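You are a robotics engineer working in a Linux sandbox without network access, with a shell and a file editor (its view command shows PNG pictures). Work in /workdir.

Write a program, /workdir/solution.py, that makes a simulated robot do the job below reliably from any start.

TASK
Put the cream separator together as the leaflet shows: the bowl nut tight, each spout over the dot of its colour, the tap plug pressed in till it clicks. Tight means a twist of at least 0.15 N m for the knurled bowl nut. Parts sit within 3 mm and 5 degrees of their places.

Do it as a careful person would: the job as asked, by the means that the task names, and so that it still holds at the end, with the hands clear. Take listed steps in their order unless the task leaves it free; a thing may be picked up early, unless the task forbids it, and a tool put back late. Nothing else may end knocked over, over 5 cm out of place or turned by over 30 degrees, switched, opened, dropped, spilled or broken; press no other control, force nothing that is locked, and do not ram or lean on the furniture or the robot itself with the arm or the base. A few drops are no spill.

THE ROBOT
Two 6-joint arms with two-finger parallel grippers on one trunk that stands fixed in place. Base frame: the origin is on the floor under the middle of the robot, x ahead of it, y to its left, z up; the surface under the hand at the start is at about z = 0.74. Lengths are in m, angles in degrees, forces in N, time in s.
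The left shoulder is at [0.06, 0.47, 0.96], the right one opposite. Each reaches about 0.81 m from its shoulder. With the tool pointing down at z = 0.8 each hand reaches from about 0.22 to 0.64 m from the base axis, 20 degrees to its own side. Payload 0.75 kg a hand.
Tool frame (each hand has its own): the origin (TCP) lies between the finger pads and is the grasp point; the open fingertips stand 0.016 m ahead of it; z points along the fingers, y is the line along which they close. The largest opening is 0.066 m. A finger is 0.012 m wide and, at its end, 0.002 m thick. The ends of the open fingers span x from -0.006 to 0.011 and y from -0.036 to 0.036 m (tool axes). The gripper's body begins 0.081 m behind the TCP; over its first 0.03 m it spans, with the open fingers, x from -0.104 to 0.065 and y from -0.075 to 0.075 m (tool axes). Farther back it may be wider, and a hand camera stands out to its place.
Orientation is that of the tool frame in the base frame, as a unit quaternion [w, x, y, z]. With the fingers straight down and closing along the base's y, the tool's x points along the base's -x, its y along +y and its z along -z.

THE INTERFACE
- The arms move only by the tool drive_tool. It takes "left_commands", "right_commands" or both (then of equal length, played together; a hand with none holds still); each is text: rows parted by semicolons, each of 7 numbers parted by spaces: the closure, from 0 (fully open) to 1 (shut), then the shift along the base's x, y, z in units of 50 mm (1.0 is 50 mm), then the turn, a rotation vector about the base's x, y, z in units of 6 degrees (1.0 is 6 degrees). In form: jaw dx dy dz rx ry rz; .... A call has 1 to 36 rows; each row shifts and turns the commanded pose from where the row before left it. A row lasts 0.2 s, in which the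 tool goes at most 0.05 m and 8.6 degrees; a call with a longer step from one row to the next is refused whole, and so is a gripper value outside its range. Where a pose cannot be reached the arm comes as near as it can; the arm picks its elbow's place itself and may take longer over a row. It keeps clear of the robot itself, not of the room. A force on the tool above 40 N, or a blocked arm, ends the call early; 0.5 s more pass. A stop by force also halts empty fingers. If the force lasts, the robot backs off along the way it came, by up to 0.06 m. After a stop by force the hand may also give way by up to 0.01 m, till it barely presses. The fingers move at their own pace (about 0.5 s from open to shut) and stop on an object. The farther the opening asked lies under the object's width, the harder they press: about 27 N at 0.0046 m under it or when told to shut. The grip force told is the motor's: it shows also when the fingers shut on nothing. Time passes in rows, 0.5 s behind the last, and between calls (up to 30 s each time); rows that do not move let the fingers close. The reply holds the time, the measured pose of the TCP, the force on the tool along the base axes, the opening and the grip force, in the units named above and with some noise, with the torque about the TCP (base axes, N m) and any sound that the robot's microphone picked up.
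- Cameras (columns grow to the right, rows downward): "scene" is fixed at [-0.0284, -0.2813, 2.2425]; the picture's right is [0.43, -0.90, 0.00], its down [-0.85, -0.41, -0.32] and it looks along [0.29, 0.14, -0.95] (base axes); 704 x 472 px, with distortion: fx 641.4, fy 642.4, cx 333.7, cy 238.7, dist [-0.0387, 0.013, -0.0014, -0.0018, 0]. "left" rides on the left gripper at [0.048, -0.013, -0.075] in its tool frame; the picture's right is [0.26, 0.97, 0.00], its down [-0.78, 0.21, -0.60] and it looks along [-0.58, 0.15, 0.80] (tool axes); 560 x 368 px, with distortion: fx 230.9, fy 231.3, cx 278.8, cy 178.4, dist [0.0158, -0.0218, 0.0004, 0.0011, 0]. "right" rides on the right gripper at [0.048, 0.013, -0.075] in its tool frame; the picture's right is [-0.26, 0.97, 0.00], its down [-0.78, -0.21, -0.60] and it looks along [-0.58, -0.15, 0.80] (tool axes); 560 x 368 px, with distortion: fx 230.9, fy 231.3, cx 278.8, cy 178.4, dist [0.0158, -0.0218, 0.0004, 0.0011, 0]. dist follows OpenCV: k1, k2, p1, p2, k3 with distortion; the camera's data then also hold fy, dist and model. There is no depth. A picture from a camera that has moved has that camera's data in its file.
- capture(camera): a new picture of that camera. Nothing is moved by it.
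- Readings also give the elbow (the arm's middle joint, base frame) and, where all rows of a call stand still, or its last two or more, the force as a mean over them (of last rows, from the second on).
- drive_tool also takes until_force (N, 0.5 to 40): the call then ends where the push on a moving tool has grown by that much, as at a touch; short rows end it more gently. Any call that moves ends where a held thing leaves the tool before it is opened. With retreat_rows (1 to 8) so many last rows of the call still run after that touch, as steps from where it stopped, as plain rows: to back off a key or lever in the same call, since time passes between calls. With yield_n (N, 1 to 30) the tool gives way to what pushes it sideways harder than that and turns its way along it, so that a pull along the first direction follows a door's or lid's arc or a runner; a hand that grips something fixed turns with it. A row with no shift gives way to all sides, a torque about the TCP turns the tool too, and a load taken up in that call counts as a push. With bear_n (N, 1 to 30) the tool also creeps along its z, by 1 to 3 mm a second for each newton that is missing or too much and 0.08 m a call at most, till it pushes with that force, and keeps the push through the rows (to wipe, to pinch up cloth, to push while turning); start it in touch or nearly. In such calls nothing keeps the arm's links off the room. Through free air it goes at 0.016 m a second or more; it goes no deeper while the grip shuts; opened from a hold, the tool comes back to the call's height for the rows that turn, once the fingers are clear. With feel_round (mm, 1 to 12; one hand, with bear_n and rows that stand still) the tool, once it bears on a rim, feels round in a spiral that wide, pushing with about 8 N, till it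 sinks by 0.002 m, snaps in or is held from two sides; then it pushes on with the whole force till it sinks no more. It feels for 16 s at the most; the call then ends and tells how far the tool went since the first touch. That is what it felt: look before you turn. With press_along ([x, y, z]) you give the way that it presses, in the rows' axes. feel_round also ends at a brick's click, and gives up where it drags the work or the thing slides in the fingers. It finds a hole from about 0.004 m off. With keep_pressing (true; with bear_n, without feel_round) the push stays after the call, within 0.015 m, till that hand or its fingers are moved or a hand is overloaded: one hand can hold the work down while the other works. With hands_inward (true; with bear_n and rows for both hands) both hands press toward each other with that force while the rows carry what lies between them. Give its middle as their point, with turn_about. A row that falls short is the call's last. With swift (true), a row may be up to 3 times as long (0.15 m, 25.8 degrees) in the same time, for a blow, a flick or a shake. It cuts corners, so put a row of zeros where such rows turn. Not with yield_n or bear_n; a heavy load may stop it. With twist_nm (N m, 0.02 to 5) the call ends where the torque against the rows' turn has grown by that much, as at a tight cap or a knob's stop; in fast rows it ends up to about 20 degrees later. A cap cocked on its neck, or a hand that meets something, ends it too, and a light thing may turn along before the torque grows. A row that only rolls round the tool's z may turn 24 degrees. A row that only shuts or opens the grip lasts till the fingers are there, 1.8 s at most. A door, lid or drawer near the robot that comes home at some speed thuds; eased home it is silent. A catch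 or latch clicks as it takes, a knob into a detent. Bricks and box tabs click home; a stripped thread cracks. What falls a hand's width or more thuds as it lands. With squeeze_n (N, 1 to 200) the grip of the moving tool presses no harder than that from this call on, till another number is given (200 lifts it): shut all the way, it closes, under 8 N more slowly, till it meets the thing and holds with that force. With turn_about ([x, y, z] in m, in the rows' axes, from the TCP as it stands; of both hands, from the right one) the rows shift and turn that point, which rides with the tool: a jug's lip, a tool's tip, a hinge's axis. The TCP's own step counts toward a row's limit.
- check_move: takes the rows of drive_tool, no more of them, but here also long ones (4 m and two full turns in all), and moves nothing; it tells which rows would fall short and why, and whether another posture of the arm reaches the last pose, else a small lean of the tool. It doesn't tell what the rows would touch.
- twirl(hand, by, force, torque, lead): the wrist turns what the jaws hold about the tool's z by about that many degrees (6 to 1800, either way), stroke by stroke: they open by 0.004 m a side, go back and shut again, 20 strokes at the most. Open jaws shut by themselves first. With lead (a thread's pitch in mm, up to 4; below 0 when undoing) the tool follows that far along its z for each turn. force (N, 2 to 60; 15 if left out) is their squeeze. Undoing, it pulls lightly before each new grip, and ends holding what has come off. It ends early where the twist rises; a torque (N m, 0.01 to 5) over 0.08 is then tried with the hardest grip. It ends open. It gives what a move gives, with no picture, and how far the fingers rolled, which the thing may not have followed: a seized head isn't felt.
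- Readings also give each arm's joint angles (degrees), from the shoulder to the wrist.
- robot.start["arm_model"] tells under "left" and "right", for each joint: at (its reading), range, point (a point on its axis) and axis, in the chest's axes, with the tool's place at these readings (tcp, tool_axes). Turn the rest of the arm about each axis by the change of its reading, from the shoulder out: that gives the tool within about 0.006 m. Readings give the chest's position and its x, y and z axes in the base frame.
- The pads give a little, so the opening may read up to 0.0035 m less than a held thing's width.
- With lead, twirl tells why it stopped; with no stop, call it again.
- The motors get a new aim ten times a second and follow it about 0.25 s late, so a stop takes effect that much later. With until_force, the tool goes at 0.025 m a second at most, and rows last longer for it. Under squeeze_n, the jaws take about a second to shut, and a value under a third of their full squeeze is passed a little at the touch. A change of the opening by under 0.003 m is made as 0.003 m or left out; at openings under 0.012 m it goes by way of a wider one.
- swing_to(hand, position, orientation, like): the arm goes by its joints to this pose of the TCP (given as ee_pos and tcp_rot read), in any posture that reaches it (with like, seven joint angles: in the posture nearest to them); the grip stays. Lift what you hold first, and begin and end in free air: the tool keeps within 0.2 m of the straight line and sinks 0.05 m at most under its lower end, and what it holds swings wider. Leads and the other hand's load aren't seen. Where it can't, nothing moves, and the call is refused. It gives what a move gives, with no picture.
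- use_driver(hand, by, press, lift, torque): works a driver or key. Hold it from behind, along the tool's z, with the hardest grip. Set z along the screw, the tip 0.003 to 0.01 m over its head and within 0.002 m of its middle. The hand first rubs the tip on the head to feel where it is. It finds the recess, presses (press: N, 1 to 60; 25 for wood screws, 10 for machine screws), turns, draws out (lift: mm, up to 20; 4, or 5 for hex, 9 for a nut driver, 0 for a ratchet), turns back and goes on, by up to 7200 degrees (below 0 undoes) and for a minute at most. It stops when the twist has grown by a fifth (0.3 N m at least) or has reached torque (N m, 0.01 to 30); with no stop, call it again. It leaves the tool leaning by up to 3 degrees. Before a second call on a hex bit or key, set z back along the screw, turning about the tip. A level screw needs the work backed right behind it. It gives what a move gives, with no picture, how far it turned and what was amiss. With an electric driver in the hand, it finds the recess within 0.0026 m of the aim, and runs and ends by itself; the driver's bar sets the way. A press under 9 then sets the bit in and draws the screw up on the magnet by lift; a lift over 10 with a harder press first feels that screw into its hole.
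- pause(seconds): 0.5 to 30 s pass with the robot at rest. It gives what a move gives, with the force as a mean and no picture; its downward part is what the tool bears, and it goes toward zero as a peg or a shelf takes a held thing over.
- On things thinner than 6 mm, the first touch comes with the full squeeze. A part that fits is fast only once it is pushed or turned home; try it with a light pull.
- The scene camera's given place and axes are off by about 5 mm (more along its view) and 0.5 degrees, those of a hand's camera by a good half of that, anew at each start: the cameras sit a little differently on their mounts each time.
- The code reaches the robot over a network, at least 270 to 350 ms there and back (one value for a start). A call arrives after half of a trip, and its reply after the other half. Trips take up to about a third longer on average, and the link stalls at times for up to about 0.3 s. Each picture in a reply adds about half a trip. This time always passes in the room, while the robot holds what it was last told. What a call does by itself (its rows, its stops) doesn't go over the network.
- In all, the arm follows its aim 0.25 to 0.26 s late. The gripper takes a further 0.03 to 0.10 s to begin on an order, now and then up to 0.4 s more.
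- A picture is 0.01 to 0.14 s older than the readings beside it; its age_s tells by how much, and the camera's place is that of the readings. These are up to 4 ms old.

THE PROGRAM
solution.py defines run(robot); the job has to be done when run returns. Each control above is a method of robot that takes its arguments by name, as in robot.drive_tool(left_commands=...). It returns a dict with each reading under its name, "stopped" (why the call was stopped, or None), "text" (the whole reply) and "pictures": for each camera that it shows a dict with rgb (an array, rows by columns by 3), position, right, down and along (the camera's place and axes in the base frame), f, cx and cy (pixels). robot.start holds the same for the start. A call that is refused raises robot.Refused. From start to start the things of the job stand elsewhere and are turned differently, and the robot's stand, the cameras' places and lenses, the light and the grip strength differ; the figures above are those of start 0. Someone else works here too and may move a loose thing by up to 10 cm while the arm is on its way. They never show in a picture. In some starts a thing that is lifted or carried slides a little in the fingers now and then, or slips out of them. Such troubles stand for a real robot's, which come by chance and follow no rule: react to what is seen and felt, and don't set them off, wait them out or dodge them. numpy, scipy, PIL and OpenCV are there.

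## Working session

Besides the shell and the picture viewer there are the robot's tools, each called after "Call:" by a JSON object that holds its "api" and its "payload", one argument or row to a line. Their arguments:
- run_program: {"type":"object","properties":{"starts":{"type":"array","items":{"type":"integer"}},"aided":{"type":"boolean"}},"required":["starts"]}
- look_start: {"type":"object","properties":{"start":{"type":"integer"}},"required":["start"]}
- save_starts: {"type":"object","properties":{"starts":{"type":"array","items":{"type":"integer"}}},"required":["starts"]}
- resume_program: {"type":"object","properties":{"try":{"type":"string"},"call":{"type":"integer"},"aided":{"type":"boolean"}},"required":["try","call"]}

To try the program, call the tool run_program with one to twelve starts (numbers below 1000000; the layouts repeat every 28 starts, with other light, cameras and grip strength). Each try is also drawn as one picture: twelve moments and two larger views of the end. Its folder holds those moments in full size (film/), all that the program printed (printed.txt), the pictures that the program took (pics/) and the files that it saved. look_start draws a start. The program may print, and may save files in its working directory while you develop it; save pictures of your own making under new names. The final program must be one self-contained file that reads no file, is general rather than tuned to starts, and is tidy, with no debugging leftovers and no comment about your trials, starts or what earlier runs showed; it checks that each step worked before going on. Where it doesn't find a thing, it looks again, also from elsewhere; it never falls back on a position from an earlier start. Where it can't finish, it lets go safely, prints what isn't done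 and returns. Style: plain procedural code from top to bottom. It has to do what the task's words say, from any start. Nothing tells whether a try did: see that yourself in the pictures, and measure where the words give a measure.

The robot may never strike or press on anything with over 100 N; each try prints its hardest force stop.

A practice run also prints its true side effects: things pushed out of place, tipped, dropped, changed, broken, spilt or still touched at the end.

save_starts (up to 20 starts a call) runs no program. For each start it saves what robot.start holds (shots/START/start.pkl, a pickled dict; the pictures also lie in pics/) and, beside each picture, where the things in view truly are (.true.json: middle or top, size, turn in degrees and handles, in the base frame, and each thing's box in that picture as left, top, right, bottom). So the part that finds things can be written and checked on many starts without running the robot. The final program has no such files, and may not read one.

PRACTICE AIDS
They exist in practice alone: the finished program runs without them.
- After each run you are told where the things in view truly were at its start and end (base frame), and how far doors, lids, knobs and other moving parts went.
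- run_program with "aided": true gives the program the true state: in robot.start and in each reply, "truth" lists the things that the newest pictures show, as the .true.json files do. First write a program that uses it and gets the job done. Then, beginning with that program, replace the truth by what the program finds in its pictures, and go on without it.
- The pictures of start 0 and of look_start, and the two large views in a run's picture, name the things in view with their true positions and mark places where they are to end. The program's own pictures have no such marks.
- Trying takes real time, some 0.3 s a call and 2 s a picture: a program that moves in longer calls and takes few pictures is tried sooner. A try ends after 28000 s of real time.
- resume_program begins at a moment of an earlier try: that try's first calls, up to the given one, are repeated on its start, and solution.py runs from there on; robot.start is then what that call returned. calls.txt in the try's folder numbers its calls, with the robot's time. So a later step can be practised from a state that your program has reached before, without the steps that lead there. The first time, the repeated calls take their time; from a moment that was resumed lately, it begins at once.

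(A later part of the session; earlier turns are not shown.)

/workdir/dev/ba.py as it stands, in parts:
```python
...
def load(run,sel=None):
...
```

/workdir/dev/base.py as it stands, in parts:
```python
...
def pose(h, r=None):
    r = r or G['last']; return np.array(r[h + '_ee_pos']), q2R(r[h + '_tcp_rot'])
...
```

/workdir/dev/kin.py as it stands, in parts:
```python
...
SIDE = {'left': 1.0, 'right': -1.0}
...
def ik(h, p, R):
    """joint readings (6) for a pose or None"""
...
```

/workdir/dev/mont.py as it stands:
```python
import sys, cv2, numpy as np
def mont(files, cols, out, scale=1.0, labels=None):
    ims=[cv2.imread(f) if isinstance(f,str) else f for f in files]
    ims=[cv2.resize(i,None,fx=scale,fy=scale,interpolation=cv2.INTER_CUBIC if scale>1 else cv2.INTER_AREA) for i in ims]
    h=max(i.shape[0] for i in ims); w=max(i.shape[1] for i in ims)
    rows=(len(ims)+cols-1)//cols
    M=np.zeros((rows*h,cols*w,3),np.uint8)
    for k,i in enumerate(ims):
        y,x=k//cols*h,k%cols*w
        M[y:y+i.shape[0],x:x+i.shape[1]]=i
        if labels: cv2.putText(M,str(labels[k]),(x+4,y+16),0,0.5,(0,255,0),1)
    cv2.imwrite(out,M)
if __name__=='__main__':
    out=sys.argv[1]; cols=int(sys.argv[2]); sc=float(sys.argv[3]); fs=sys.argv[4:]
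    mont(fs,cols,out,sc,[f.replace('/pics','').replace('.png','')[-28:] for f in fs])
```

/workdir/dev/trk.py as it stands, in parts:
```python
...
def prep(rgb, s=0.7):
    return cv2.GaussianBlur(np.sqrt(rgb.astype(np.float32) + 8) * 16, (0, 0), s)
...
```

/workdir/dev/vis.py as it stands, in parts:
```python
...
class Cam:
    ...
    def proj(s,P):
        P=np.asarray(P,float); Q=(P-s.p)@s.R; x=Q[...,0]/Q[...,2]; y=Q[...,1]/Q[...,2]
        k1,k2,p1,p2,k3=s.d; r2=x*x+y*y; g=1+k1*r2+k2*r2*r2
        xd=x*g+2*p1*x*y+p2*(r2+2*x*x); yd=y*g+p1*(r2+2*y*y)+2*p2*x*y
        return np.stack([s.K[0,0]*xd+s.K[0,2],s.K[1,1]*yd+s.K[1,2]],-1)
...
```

View /workdir/start0/pics/000_scene.png

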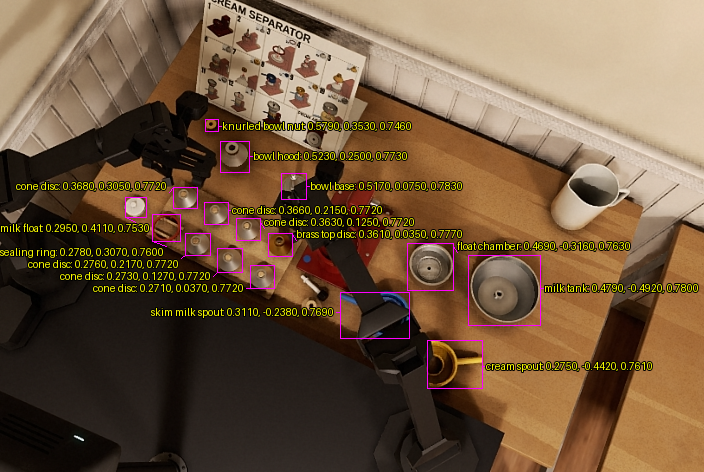

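```bash
cd /workdir; cat shots/0/pics/*scene*.true.json 2>/dev/null | head -c 6000; ls shots/0 shots/0/pics; ls runs/005_start0/pics | head -60; cat dev/e2.py dev/e3.py
```

```text
{"time_s": 0.0, "things": [{"name": "bowl base", "centre": [0.517, 0.075, 0.783], "size": [0.07, 0.07, 0.087], "yaw": -105.0, "tilt": 0, "foot_top_z": [0.74, 0.827], "box": [281, 173, 306, 199]}, {"name": "sealing ring", "centre": [0.278, 0.307, 0.76], "size": [0.07, 0.07, 0.005], "yaw": -91.0, "tilt": 0, "foot_top_z": [0.758, 0.763], "box": [152, 214, 180, 241]}, {"name": "cone disc", "centre": [0.276, 0.217, 0.772], "size": [0.06, 0.06, 0.024], "yaw": -91.0, "tilt": 0, "foot_top_z": [0.759, 0.784], "box": [185, 233, 210, 255]}, {"name": "cone disc", "centre": [0.273, 0.127, 0.772], "size": [0.06, 0.06, 0.024], "yaw": -91.0, "tilt": 0, "foot_top_z": [0.759, 0.784], "box": [217, 248, 242, 272]}, {"name": "cone disc", "centre": [0.271, 0.037, 0.772], "size": [0.06, 0.06, 0.024], "yaw": -91.0, "tilt": 0, "foot_top_z": [0.759, 0.784], "box": [250, 265, 274, 288]}, {"name": "cone disc", "centre": [0.368, 0.305, 0.772], "size": [0.06, 0.06, 0.024], "yaw": -91.0, "tilt": 0, "foot_top_z": [0.759, 0.784], "box": [173, 187, 197, 208]}, {"name": "cone disc", "centre": [0.366, 0.215, 0.772], "size": [0.06, 0.06, 0.024], "yaw": -91.0, "tilt": 0, "foot_top_z": [0.759, 0.784], "box": [204, 202, 228, 224]}, {"name": "cone disc", "centre": [0.363, 0.125, 0.772], "size": [0.06, 0.06, 0.024], "yaw": -91.0, "tilt": 0, "foot_top_z": [0.759, 0.784], "box": [236, 218, 260, 240]}, {"name": "brass top disc", "centre": [0.361, 0.035, 0.777], "size": [0.06, 0.06, 0.034], "yaw": -91.0, "tilt": 0, "foot_top_z": [0.759, 0.794], "box": [268, 233, 292, 256]}, {"name": "bowl hood", "centre": [0.523, 0.25, 0.773], "size": [0.07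, 0.07, 0.066], "yaw": -43.0, "tilt": 0, "foot_top_z": [0.74, 0.806], "box": [220, 141, 249, 172]}, {"name": "skim milk spout", "centre": [0.311, -0.238, 0.769], "size": [0.168, 0.104, 0.058], "yaw": 91.0, "tilt": 0, "foot_top_z": [0.74, 0.798], "box": [340, 292, 409, 338]}, {"name": "cream spout", "centre": [0.275, -0.442, 0.761], "size": [0.168, 0.104, 0.042], "yaw": -58.0, "tilt": 0, "foot_top_z": [0.74, 0.782], "box": [427, 340, 482, 388]}, {"name": "float chamber", "centre": [0.469, -0.316, 0.763], "size": [0.104, 0.104, 0.046], "yaw": -115.0, "tilt": 0, "foot_top_z": [0.74, 0.786], "box": [407, 243, 453, 290]}, {"name": "milk float", "centre": [0.295, 0.411, 0.753], "size": [0.05, 0.05, 0.026], "yaw": 21.0, "tilt": 0, "foot_top_z": [0.74, 0.766], "box": [125, 197, 146, 217]}, {"name": "milk tank", "centre": [0.479, -0.492, 0.78], "size": [0.16, 0.16, 0.08], "yaw": -174.0, "tilt": 0, "foot_top_z": [0.74, 0.82], "box": [468, 255, 540, 325]}, {"name": "knurled bowl nut", "centre": [0.579, 0.353, 0.746], "size": [0.029, 0.029, 0.013], "yaw": 136.0, "tilt": 0, "foot_top_z": [0.74, 0.753], "box": [205, 119, 218, 131]}]}shots/0:
pics
start.pkl

shots/0/pics:
000_left.json
000_left.png
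000_left.true.json
000_right.json
000_right.png
000_right.true.json
000_scene.json
000_scene.png
000_scene.true.json
000_left.json
000_left.png
000_right.json
000_right.png
000_scene.json
000_scene.png
006_left.json
006_left.png
008_left.json
008_left.png
011_left.json
011_left.png
014_left.json
014_left.png
017_left.json
017_left.png
020_left.json
020_left.png
023_left.json
023_left.png
026_left.json
026_left.png
029_left.json
029_left.png
031_left.json
031_left.png
035_left.json
035_left.png
038_left.json
038_left.png
042_left.json
042_left.png
044_left.json
044_left.png
047_left.json
047_left.png
049_left.json
049_left.png
052_left.json
052_left.png
054_left.json
054_left.png
058_left.json
058_left.png
063_right.json
063_right.png
065_right.json
065_right.png
068_right.json
068_right.png
070_right.json
070_right.png
073_right.json
073_right.png
075_right.json
075_right.png
079_right.json
079_right.png
081_right.json
081_right.png
def feasible(q):
    return q is not None and -100 < q[1] < 66 and 25 < q[2] < 160 and abs(q[3]) < 170 and q[4] < 120 and q[4] > 8 and abs(q[5]) < 172
def view(h, name, c, tilt, d, daz=0, roll=0, zmin=0.83):
    c = np.array(c); s = shoulder(h)
    az = np.degrees(np.arctan2(c[1] - s[1], c[0] - s[0])) + daz
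    R = tool(az, tilt, roll); p = c - d * R[:, 2]
    q = ik(h, p, R)
    if not feasible(q) or p[2] < zmin:
        print('skip', name, tilt, d, q, p); return
    cur = G['cmd'][h][0]
    if np.linalg.norm(cur - p) > 0.12:
        up = max(cur[2], p[2], 0.93)
        rows = rows_to(h, [cur[0], cur[1], up]) + rows_to(h, [p[0], p[1], up], R)
        for i in range(0, len(rows), 36): G['robot'].drive_tool(**{h + '_commands': txt(rows[i:i + 36])})
    move(h, p, R, hold=2); show(h, name)
    r = snap(h, (name, tilt, d, daz, roll, {k: v for k, v in G['last'].items() if k not in ('pictures', 'truth', 'text')}))
def run(robot):
    init(robot)
    T = {t['name']: t['centre'] for t in robot.start['truth']['things']} if isinstance(robot.start['truth'], dict) else {t['name']: t['centre'] for t in robot.start['truth']}
    move('right', [0.35, -0.35, 1.05], tool(20, 0))
    move('left', [0.35, 0.25, 1.05], tool(-30, 0))
    for name, c in [('disc', [0.363, 0.125, 0.772]), ('brass', T['brass top disc']), ('base', T['bowl base']), ('hood', T['bowl hood']), ('nut', T['knurled bowl nut']), ('ring', T['sealing ring']), ('float', T['milk float'])]:
        for tilt, d in [(0, 0.16), (-15, 0.09), (10, 0.09), (40, 0.11)]:
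            view('left', name, c, tilt, d)
    view('left', 'stand', [0.42, -0.1, 0.83], 50, 0.12)
    view('left', 'stand', [0.42, -0.1, 0.83], 30, 0.15)
    move('left', [0.35, 0.25, 1.0], tool(-30, 0))
    for name, c in [('stand', [0.42, -0.1, 0.83]), ('tap', [0.30, -0.08, 0.75]), ('skim', [0.311, -0.27, 0.78]), ('cream', [0.26, -0.415, 0.77]), ('chamber', T['float chamber']), ('tank', [0.479, -0.492, 0.80])]:
        for tilt, d in [(0, 0.18), (-20, 0.12), (10, 0.10), (40, 0.14)]:
            view('right', name, c, tilt, d)
    # the grippers seen by each other
    move('right', [0.35, -0.15, 1.0], tool(45, 0))
    move('right', [0.35, -0.08, 0.98], tool(90, 53))
    for az in (0, -45, -90):
        move('left', [0.35, 0.18, 0.92], tool(az, 0), hold=2); snap('right', ('grip', az, G['last']))
    move('left', [0.35, 0.18, 0.92], tool(-90, 0), jaw=1, hold=4); snap('right', ('grip', az, G['last'])); snap('left', ('closed',))
    snap('scene')
    save()
def goq(h, q, hold=3, tag=''):
    q0 = ik(h, *G['cmd'][h][:2]); n = int(max(1, np.ceil(np.abs(q - q0).max() / 3.0))); rows = []
    for k in range(1, n + 1): rows += rows_to(h, *fk(h, q0 + (q - q0) * k / n), step=0.049, ang=8.5)
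    rows += [[G['cmd'][h][2], 0, 0, 0, 0, 0, 0]] * hold
    for i in range(0, len(rows), 36): r = G['robot'].drive_tool(**{h + '_commands': txt(rows[i:i + 36])})
    G['last'] = r; G['log'].append((tag, h, q, {k: v for k, v in r.items() if k not in ('text', 'pictures')}))
def run(robot):
    init(robot); rng = np.random.default_rng(int(robot.start['left_ee_pos'][0] * 1e4))
    move('right', [0.35, -0.4, 1.05], tool(20, 0)); move('left', [0.35, 0.4, 1.05], tool(-20, 0))
    for h in ('left', 'right'):
        s = SIDE[h]
        home = ik(h, [0.4, 0.4 * s, 1.1], tool(-15 * s, 40))
        goq(h, home, tag='big')
        for j in (0, 0.25, 0.5, 0.75, 1.0):
            move(h, G['cmd'][h][0], jaw=j, hold=6); snap(h, ('finger', j, G['last'][h + '_gripper_width'], pose(h)))
        move(h, G['cmd'][h][0], jaw=0, hold=1)
        q = ik(h, [0.45, -0.08 * s, 0.97], tool(-55 * s, 45, 10))
        goq(h, q, tag='big')
        for d in [1.5] + [-0.3] * 10 + [0.3] * 10:
            q = q + d; goq(h, q, tag='small')
        q = q - 3; goq(h, q, hold=0, tag='settle')
        for k in range(4): goq(h, q, hold=0, tag='settle')
        for k in range(14):
            while True:
                p = rng.uniform([0.28, 0.0, 0.93], [0.5, 0.45, 1.1]) * [1, s, 1]; d = p - shoulder(h)
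                q = ik(h, p, tool(np.degrees(np.arctan2(d[1], d[0])) + rng.uniform(-40, 40), rng.uniform(0, 50), rng.uniform(-20, 20)))
                if q is not None and q[4] > 20 and 35 < q[2] < 150 and q[4] < 110: break
            sg = rng.choice([-1, 1], 6)
            goq(h, q, hold=0, tag='pre'); goq(h, q + 3 * sg, tag='dir'); goq(h, q, tag='dir')
        goq(h, home, tag='big')
    save()
```

```bash
cd /workdir; python - <<'E'
import pickle,cv2,sys
sys.path.insert(0,'dev')
from mont import mont
L=pickle.load(open('runs/005_start0/log.pkl','rb'))
for i,e in enumerate(L): print(i,e[0][:3] if isinstance(e[0],tuple) and len(e[0])>3 else (e[0][:2] if e[0] else ''),e[1],end='; ')
im=lambda i:cv2.rotate(L[i][2]['pictures'][L[i][1]]['rgb'][...,::-1].copy(),cv2.ROTATE_180)
mont([im(i) for i in (2,3,19,20,23,24)],2,'tmp/m.png',1.0)
E
```

```text
0 ('disc', 0, 0.16) left; 1 ('disc', -15, 0.09) left; 2 ('disc', 10, 0.09) left; 3 ('brass', 0, 0.16) left; 4 ('brass', 10, 0.09) left; 5 ('base', 10, 0.09) left; 6 ('base', 40, 0.11) left; 7 ('hood', 0, 0.16) left; 8 ('hood', -15, 0.09) left; 9 ('hood', 10, 0.09) left; 10 ('nut', 0, 0.16) left; 11 ('nut', 10, 0.09) left; 12 ('ring', 0, 0.16) left; 13 ('ring', -15, 0.09) left; 14 ('ring', 10, 0.09) left; 15 ('float', 0, 0.16) left; 16 ('float', -15, 0.09) left; 17 ('float', 10, 0.09) left; 18 ('stand', 30, 0.15) left; 19 ('stand', 0, 0.18) right; 20 ('stand', 10, 0.1) right; 21 ('stand', 40, 0.14) right; 22 ('tap', 0, 0.18) right; 23 ('tap', -20, 0.12) right; 24 ('tap', 10, 0.1) right; 25 ('skim', 0, 0.18) right; 26 ('skim', -20, 0.12) right; 27 ('skim', 10, 0.1) right; 28 ('cream', 0, 0.18) right; 29 ('cream', -20, 0.12) right; 30 ('cream', 10, 0.1) right; 31 ('chamber', 0, 0.18) right; 32 ('chamber', -20, 0.12) right; 33 ('chamber',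 10, 0.1) right; 34 ('tank', 0, 0.18) right; 35 ('tank', -20, 0.12) right; 36 ('tank', 10, 0.1) right; 37 ('grip', 0) right; 38 ('grip', -45) right; 39 ('grip', -90) right; 40 ('grip', -90) right; 41 ('closed',) left; 42  scene; 
```

View /workdir/tmp/m.png

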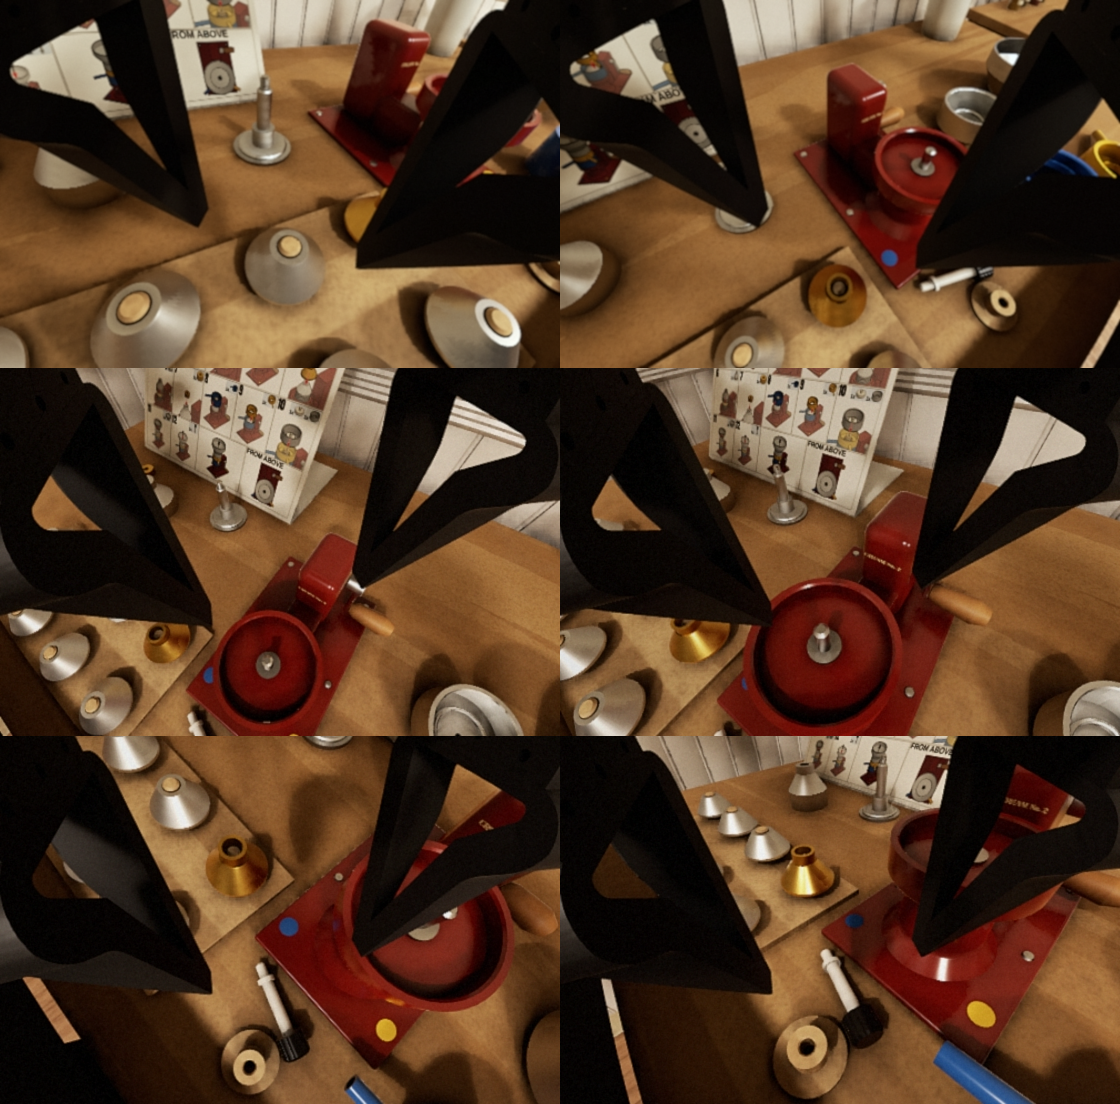

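```bash
cd /workdir; python dev/mont.py tmp/m.png 3 0.75 $(for i in 1 2 3 5 7 9 12 14 18 20 23 26; do echo shots/$i/pics/000_scene.png; done); cat dev/lay2.py
```

```text
import sys; sys.path.insert(0,'dev')
from vis import *
out={}
for s in range(30):
    d=pickle.load(open(f'shots/{s}/start.pkl','rb'))
    line=f'{s:2d}'
    for h in ['left','right']:
        c=Cam(d['pictures'][h]); th=json.load(open(f'shots/{s}/pics/000_{h}.true.json'))['things']
        cc,x,e,n=box_pose(c,th)
        tcp=np.array(d[h+'_ee_pos']); dt=x[:3]+(Rot.from_rotvec(x[3:]).as_matrix()-np.eye(3))@(tcp-c.p)
        line+=f' {h[0]} dtcp{(dt*1000).round(0)} rot{np.degrees(x[3:]).round(1)} e{e:.1f} n{n}'
    hsv=cv2.cvtColor(cc.rgb,cv2.COLOR_RGB2HSV)
    red=(((hsv[...,0]<7)|(hsv[...,0]>170))&(hsv[...,1]>140)&(hsv[...,2]>25)).astype(np.uint8)
    dots=[]
    for m in [(hsv[...,0]>95)&(hsv[...,0]<135)&(hsv[...,1]>70)&(hsv[...,2]>30),(hsv[...,0]>14)&(hsv[...,0]<32)&(hsv[...,1]>150)&(hsv[...,2]>60)]:
        n,lab,st,ce=cv2.connectedComponentsWithStats(m.astype(np.uint8)); best=None
        for i in range(1,n):
            if 40<st[i,4]<500:
                k=(lab==i).astype(np.uint8); ring=cv2.dilate(k,np.ones((9,9)))-cv2.dilate(k,np.ones((5,5)))
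                f=red[ring>0].mean()
                if f>0.6 and (best is None or f*st[i,4]>best[0]): best=(f*st[i,4],ce[i])
        dots.append(cc.hit(best[1],0.748)[:2] if best else None)
    print(line,*[None if q is None else q.round(3) for q in dots], '' if any(q is None for q in dots) else np.linalg.norm(dots[0]-dots[1]).round(3))
```

View /workdir/tmp/m.png

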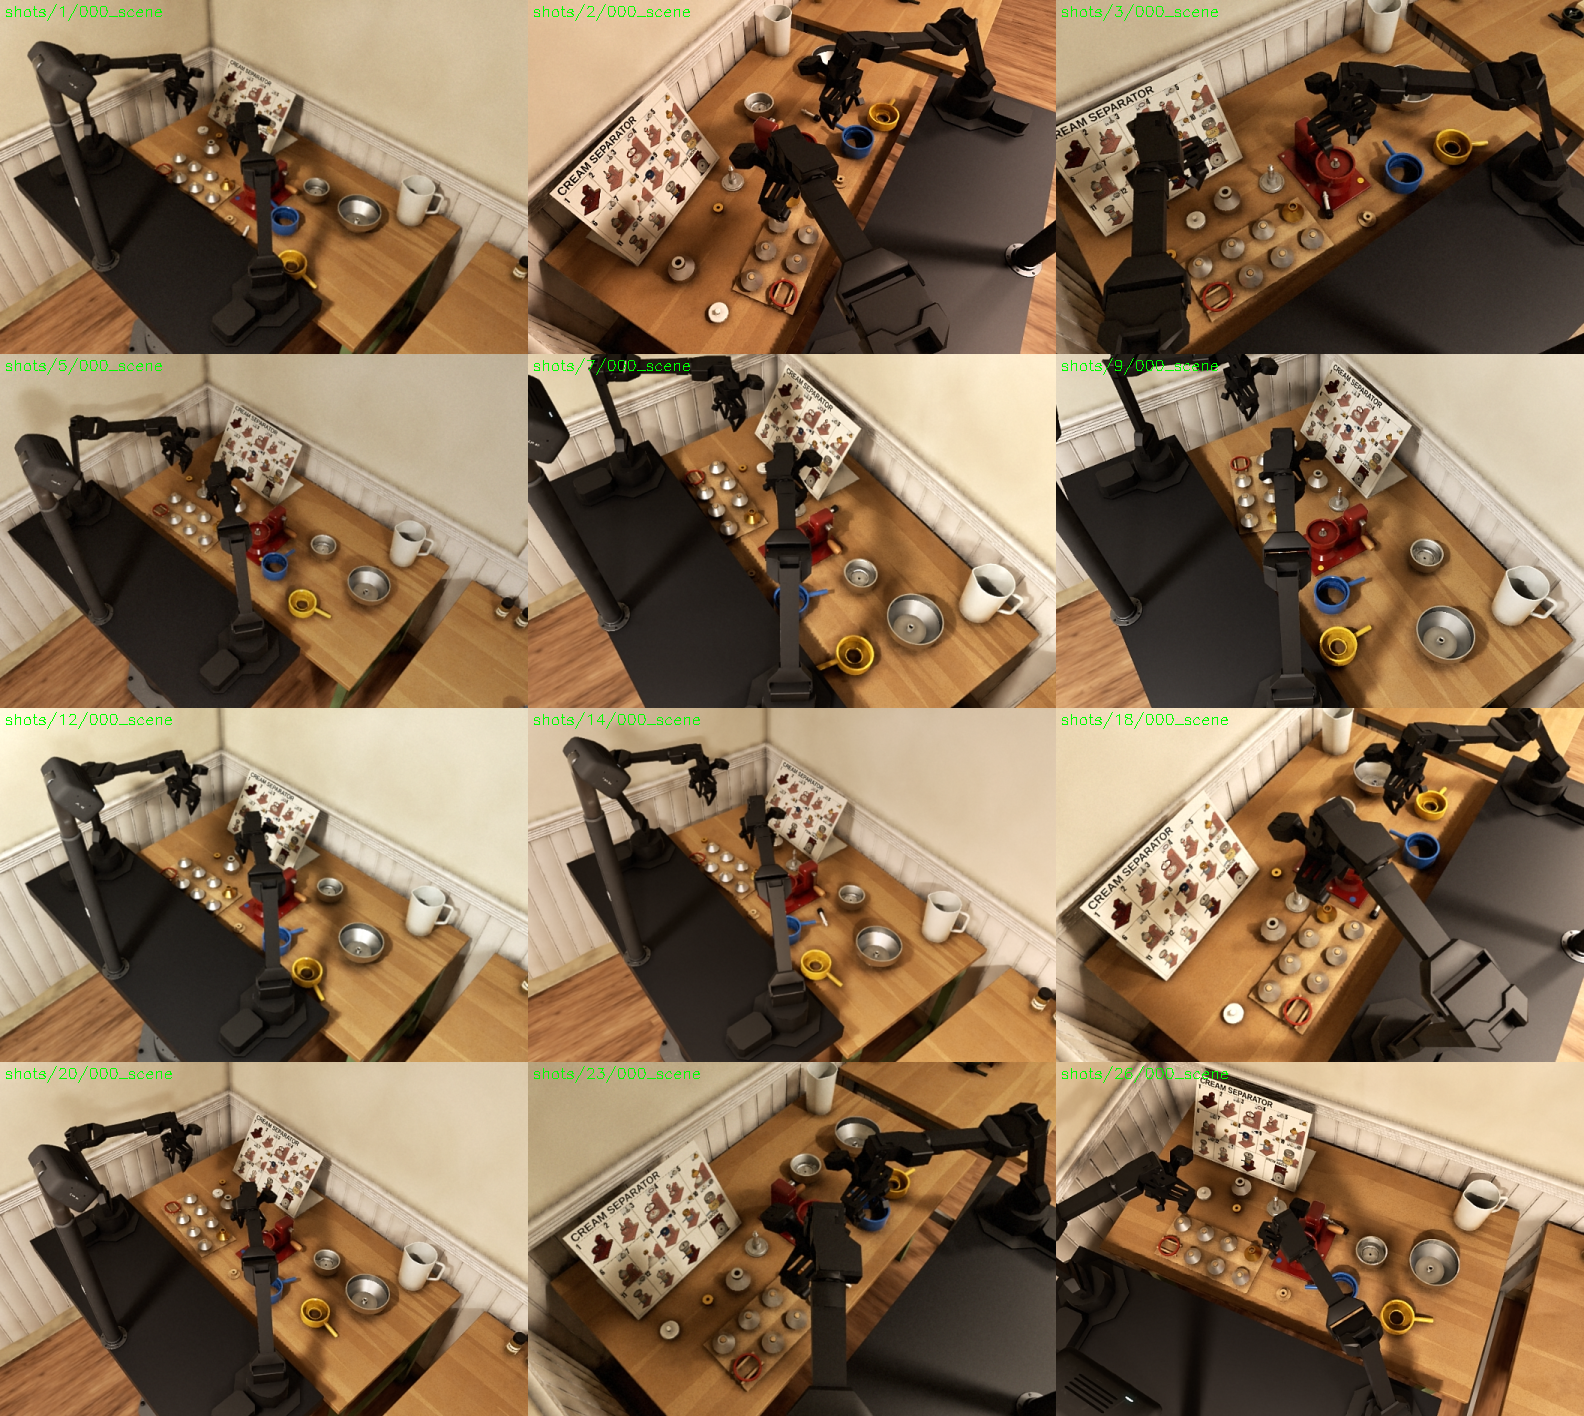

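```bash
cd /workdir; python - <<'E'
import pickle,cv2,sys,numpy as np
sys.path.insert(0,'dev')
from mont import mont
L=pickle.load(open('runs/006_start1/log.pkl','rb'))
F=[e for e in L if isinstance(e[0],tuple) and e[0][0]=='finger']
print([(e[1],e[0][1],e[0][2]) for e in F])
im=lambda e:cv2.rotate((255*(e[2]['pictures'][e[1]]['rgb'][...,::-1]/255.)**0.55).astype(np.uint8),cv2.ROTATE_180)
mont([im(F[i]) for i in (0,5,2,7,4,9)],2,'tmp/m.png',1.2)
E
```

```text
[('left', 0, 0.066), ('left', 0.25, 0.0501), ('left', 0.5, 0.033), ('left', 0.75, 0.0171), ('left', 1.0, 0.0), ('right', 0, 0.066), ('right', 0.25, 0.0501), ('right', 0.5, 0.033), ('right', 0.75, 0.0171), ('right', 1.0, 0.0)]
```

View /workdir/tmp/m.png

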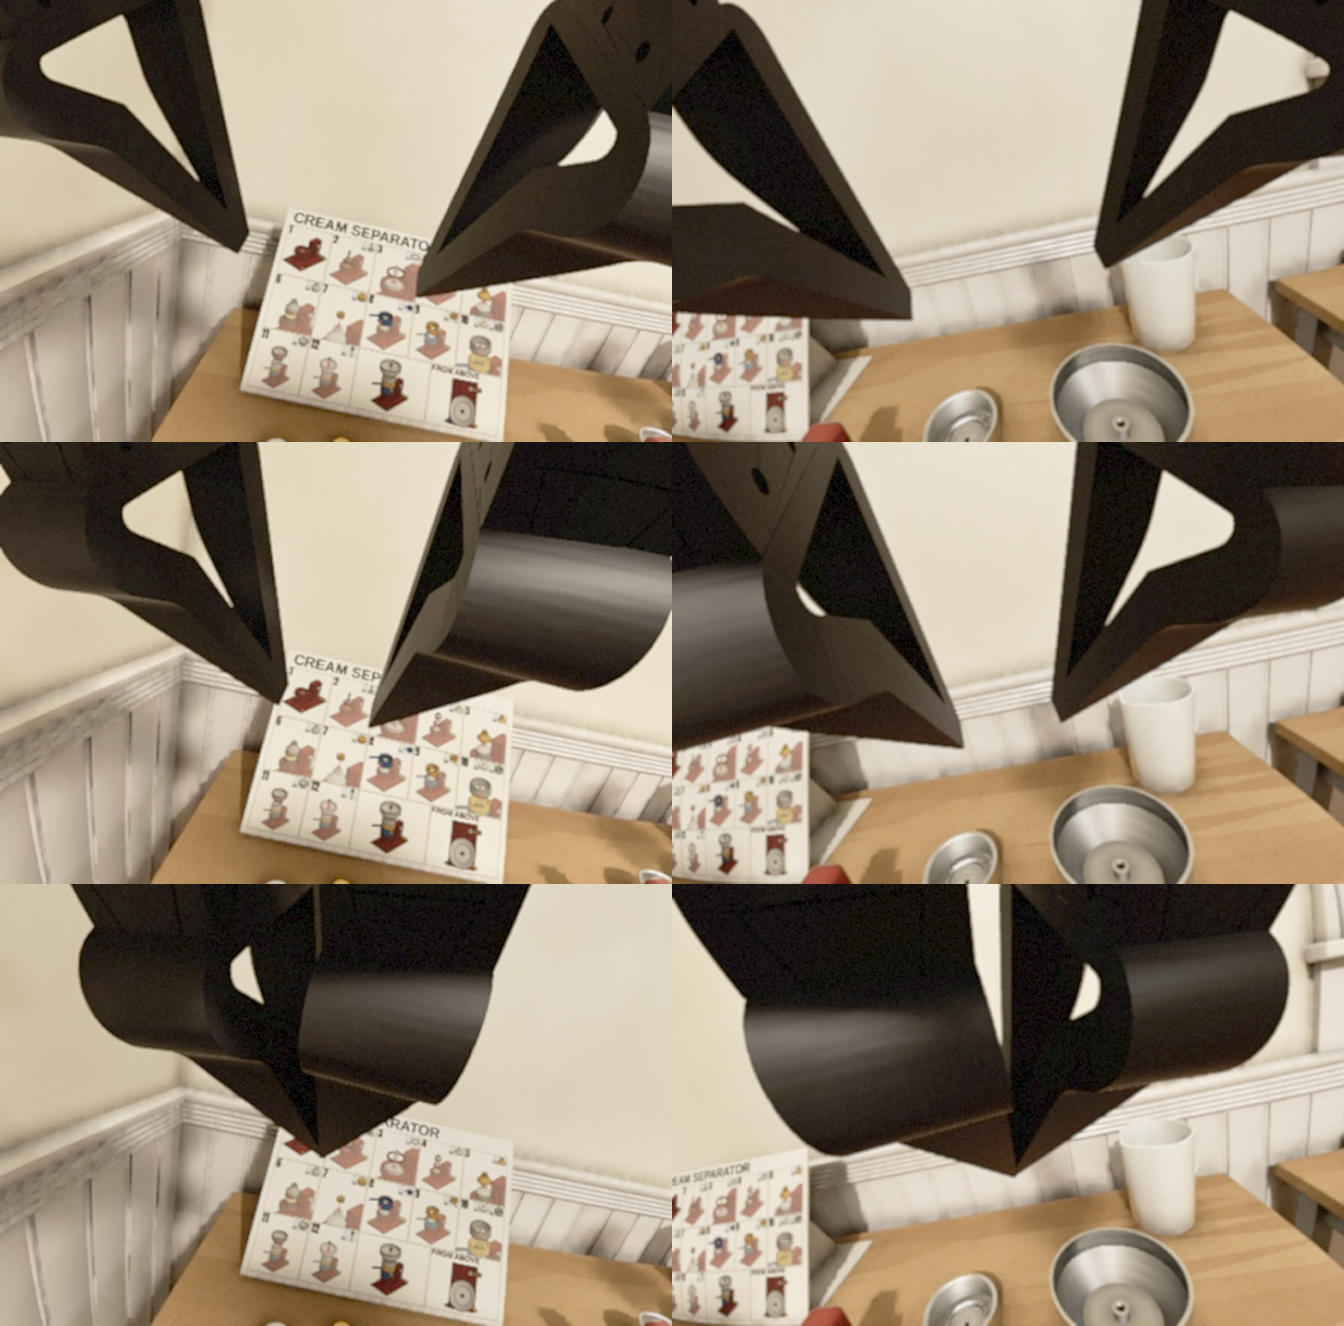

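```bash
cd /workdir; cat > dev/fing.py <<'E'
import sys; sys.path.insert(0,'dev')
from trk import *
from mont import mont
exec(open('dev/base.py').read()); exec(open('dev/kin.py').read())
# nominal mount + chest check
M={'left':[],'right':[]}
for s in range(30):
    d=pickle.load(open(f'shots/{s}/start.pkl','rb'))
    for h in M:
        p,R=pose(h,d); c=Cam(d['pictures'][h]); q=np.array(d[h+'_joint angles']); qq=ik(h,p,R)
        M[h].append(np.r_[R.T@(c.p-p),np.degrees(Rot.from_matrix(R.T@c.R).as_rotvec()),np.abs(np.abs(q[[0,1,3,4,5,6]])-np.abs(qq)).max(),d['chest position']])
for h in M: print(h,np.mean(M[h],0).round(5),'\n',np.std(M[h],0).round(5))
print(d.keys()); print(d['text'][:1500] if 'text' in d else '')
E
python dev/fing.py
```

```text
left [  0.0482  -0.0127  -0.0748 -31.1548 -23.9787  72.4359   0.109    0.       0.       0.96  ] 
 [0.0004 0.0004 0.0001 0.0843 0.0532 0.0692 0.0344 0.0001 0.0001 0.0001]
right [  0.0482   0.0127  -0.0752 -25.6762 -33.3843 100.7991   0.1449   0.       0.       0.96  ] 
 [0.0003 0.0003 0.0002 0.0596 0.0798 0.0571 0.0916 0.0001 0.0001 0.0001]
dict_keys(['stopped', 'text', 'time', 'left_ee_pos', 'left_tcp_rot', 'left_contact_force', 'left_wrist_torque', 'left_gripper_width', 'left_grip_force', 'left_joint angles', 'left_elbow', 'right_ee_pos', 'right_tcp_rot', 'right_contact_force', 'right_wrist_torque', 'right_gripper_width', 'right_grip_force', 'right_joint angles', 'right_elbow', 'chest position', 'chest axes', 'pictures', 'arm_model'])
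time: 0.0
left_ee_pos: [0.3138, 0.1653, 1.1082]
left_tcp_rot: [-0.003, 0.001, 1.0, 0.004]
left_contact_force: [0.1, -0.2, -0.2]
left_wrist_torque: [0.03, 0.03, -0.02]
left_gripper_width: 0.066
left_grip_force: 0.0
left_joint angles: [50.2, 8.8, 0.0, 69.6, 0.0, 102.3, 50.1]
left_elbow: [0.127, 0.389, 1.2469]
right_ee_pos: [0.3439, -0.0838, 1.0349]
right_tcp_rot: [-0.004, 0.0, 1.0, -0.006]
right_contact_force: [-0.5, -0.5, -0.9]
right_wrist_torque: [0.04, 0.02, -0.02]
right_gripper_width: 0.066
right_grip_force: 0.0
right_joint angles: [53.7, 25.7, 0.0, 58.5, 0.0, 96.6, 53.6]
right_elbow: [0.1689, -0.3221, 1.204]
chest position: [0.0002, 0.0001, 0.9602]
chest axes: [[1.0, -0.0004, 0.0], [0.0004, 1.0, 0.0], [0.0, 0.0, 1.0]]
```

```bash
cd /workdir; cat > dev/t1.py <<'E'
import sys; sys.path.insert(0,'dev')
from trk import *
exec(open('dev/base.py').read()); exec(open('dev/kin.py').read())
for s in (1,2,3):
  L=pickle.load(open(f'runs/006_start{s}/log.pkl','rb'))
  F=[e for e in L if isinstance(e[0],tuple) and e[0][0]=='finger']
  for e in F[::2]:
    p,R=e[0][3]; c=Cam(e[2]['pictures'][e[1]]); print(s,e[1],(R.T@(c.p-p))*1000,np.degrees(Rot.from_matrix(R.T@c.R).as_rotvec()).round(2))
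L=pickle.load(open('runs/006_start1/log.pkl','rb'))
print([e for e in L if e[0]=='small'][3][3])
E
python dev/t1.py; cat dev/errfit.py dev/sysid2.py
```

```text
1 left [ 47.6031 -13.1462 -74.2723] [-31.14 -23.94  72.34]
1 left [ 47.4997 -12.8981 -74.3957] [-31.04 -24.04  72.35]
1 left [ 47.9456 -13.0246 -74.4941] [-31.25 -23.93  72.46]
1 right [ 48.3981  13.1636 -75.3993] [-25.69 -33.3  100.75]
1 right [ 47.6006  13.3714 -75.5432] [-25.52 -33.34 100.71]
2 left [ 47.649  -12.4373 -74.0793] [-31.02 -23.98  72.54]
2 left [ 47.7616 -12.5903 -74.0436] [-31.08 -24.03  72.42]
2 left [ 48.0461 -12.5334 -74.4288] [-31.14 -24.02  72.41]
2 right [ 48.0807  12.6942 -75.6722] [-25.55 -33.31 100.76]
2 right [ 48.1006  12.598  -75.6912] [-25.61 -33.28 100.78]
3 left [ 48.008  -12.1722 -74.3287] [-31.16 -24.03  72.39]
3 left [ 47.6998 -12.1795 -74.5371] [-31.27 -24.01  72.4 ]
3 left [ 48.0746 -12.0586 -74.6158] [-31.25 -24.02  72.36]
3 right [ 48.2123  12.3844 -75.1364] [-25.77 -33.42 100.72]
3 right [ 48.1322  12.6349 -75.454 ] [-25.78 -33.45 100.71]
{'stopped': None, 'time': 37.5, 'left_ee_pos': [0.4532, -0.0685, 0.9408], 'left_tcp_rot': [0.329, 0.507, 0.786, -0.131], 'left_contact_force': [-7.0, 10.4, -1.8], 'left_mean force': [-6.58, 9.54, -2.82], 'left_wrist_torque': [0.16, 0.01, -0.04], 'left_gripper_width': 0.0657, 'left_grip_force': 0.1, 'left_joint angles': [53.7, 40.6, 0.0, 60.6, 0.9, 37.4, -12.6], 'left_elbow': [0.2021, 0.276, 1.149], 'right_ee_pos': [0.3489, -0.3996, 1.0528], 'right_tcp_rot': [-0.006, -0.171, 0.985, 0.008], 'right_contact_force': [3.4, 0.3, -0.1], 'right_mean force': [3.09, 0.92, 0.07], 'right_wrist_torque': [-0.02, -0.05, -0.01], 'right_gripper_width': 0.066, 'right_grip_force': 0.0, 'right_joint angles': [13.1, -11.3, 0.0, 103.8, 0.9, 88.1, -6.7], 'right_elbow':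 [0.06, -0.4699, 1.2659], "left joints allow a turn about the tool's z of": [160.0, -180.0], 'chest position': [-0.0001, 0.0, 0.96], 'chest axes': [[1.0, 0.0, 0.0], [0.0, 1.0, 0.0], [0.0, 0.0, 1.0]]}
import sys; sys.path.insert(0,'dev')
from ba2 import *
exec(open('dev/base.py').read()); exec(open('dev/kin.py').read())
V,_=pickle.load(open('tmp/V2.pkl','rb'))
for h in ('left','right'):
    W=[v for v in V if v.hand==h and v.i not in (18,16,15,34,35,36,31,32,33,6)]
    M=[];
    for v in W:
        p,R=pose(h,v.tag[5]); M.append((R.T@(v.p0-p),Rot.from_matrix(R.T@v.R0).as_rotvec()))
    t=np.mean([m[0] for m in M],0); Rc=Rot.from_rotvec([m[1] for m in M]).mean().as_matrix(); print(h,t,Rc.T,np.std([m[0] for m in M],0))
    Q=[]
    for v in W:
        R=v.R0@Rc.T; p=v.p0-R@t; Q.append(ik(h,p,R))
    Q=np.array(Q); 
    for v,q in zip(W,Q):
        R=v.R@Rc.T; p=v.p-R@t; qt=ik(h,p,R); d=v.tag[5]
        print(v.i,q.round(0),(qt-q).round(2),d[h+'_contact_force'],d[h+'_wrist_torque'])
    def res(x):
        o=[]
        for v,q in zip(W,Q):
            p,R=fk(h,q+x[:6]); pc=p+R@(t+x[6:9]/1000); Rw=R@Rot.from_rotvec(np.radians(x[9:12])).as_matrix()@Rc
            piv=v.R@np.array([0,-0.08,0.15]); pw=Rw@np.array([0,-0.08,0.15])
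            o+=list((pc+pw-v.p-piv)*1000)+list(2*np.degrees(Rot.from_matrix(Rw@v.R.T).as_rotvec()))
        return np.r_[o,x[6:9]/3,x[9:12]/0.3]
    s=least_squares(res,np.zeros(12)); print(s.x.round(2)); print((s.fun[:-6].reshape(-1,6)/[1,1,1,2,2,2]).round(1))
exec(open('dev/base.py').read()); exec(open('dev/kin.py').read())
for s in (1,3):
  L=pickle.load(open(f'runs/006_start{s}/log.pkl','rb')); d=pickle.load(open(f'shots/{s}/start.pkl','rb'))
  for h in ('left','right')[s==3:]:
    print(s,h,d[h+'_ee_pos'],d[h+'_tcp_rot'])
    def E(e):
        p,R=pose(h,e[3]); pc,Rc=fk(h,e[2]); return np.r_[(p-pc)*1000,np.degrees(Rot.from_matrix(R@Rc.T).as_rotvec()),np.degrees(Rot.from_matrix(Rc.T@R).as_rotvec())]
    for e in L:
        if e[0]=='big' and e[1]==h: print('big',E(e).round(1))
    D=[e for e in L if e[0]=='dir' and e[1]==h]
    for a,b in list(zip(D[::2],D[1::2]))[::2]: print(((E(a)+E(b))/2).round(1))
```

```bash
cd /workdir; cat > dev/fing.py <<'E'
import sys; sys.path.insert(0,'dev')
from trk import *
from mont import mont
exec(open('dev/base.py').read()); exec(open('dev/kin.py').read())
MR={'left':[-31.155,-23.979,72.436],'right':[-25.676,-33.384,100.799]}
def tcam(pic,h):
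    c=Cam(pic); c.p=np.array([.0482,-.0127*SIDE[h],-.075]); c.R=Rot.from_rotvec(np.radians(MR[h])).as_matrix(); c.img=prep(c.rgb); c.h=h; return c
V=[]
for s in (1,2,3):
    for e in pickle.load(open(f'runs/006_start{s}/log.pkl','rb')):
        if isinstance(e[0],tuple) and e[0][0]=='finger':
            c=tcam(e[2]['pictures'][e[1]],e[1]); c.w=e[0][2]; c.key=(s,e[1]); V.append(c)
if __name__=='__main__':
    def tri(obs):
        # obs: (view, side, X, Y) in the 1.2x rotated picture
        def res(x): return np.concatenate([V[i].proj([x[0],sd*(V[i].w/2+x[1]),x[2]])-[559-X/1.2,367-Y/1.2] for i,sd,X,Y in obs])
        s=least_squares(res,[0,0,0]); return (s.x*1000).round(1),s.fun.round(1)
    print('A',tri([(0,-1,421,268),(0,1,246,228),(2,-1,372,262),(2,1,286,246)]))
    print('B',tri([(0,-1,418,297),(0,1,238,252),(2,-1,370,285),(2,1,279,263)]))
    print('knee',tri([(0,-1,521,231),(2,-1,416,211),(0,1,147,152),(2,1,183,160)]))
    im=lambda c:cv2.rotate((255*(c.rgb[...,::-1]/255.)**0.5).astype(np.uint8),cv2.ROTATE_180)[130:290,150:430]
    mont([im(V[i]) for i in (0,5,2,7)],2,'tmp/m.png',2.5)
E
python dev/fing.py
```

```text
A (array([ 6.2, -4.6, -3.6]), array([-5.2, -4. ,  1.3, -2.7,  1.5,  1.8, -6.4,  3. ]))
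B (array([12.1, -3.7,  0.2]), array([-6. , -0.9,  1. , -0.5,  1.7,  0.6, -5.9, -1.2]))
knee (array([ 17.6,   1.6, -41.7]), array([ -8.8,   0.4,  -2.5,   1.9,  12.2,  -0.9, -24.4,  -7.2]))
```

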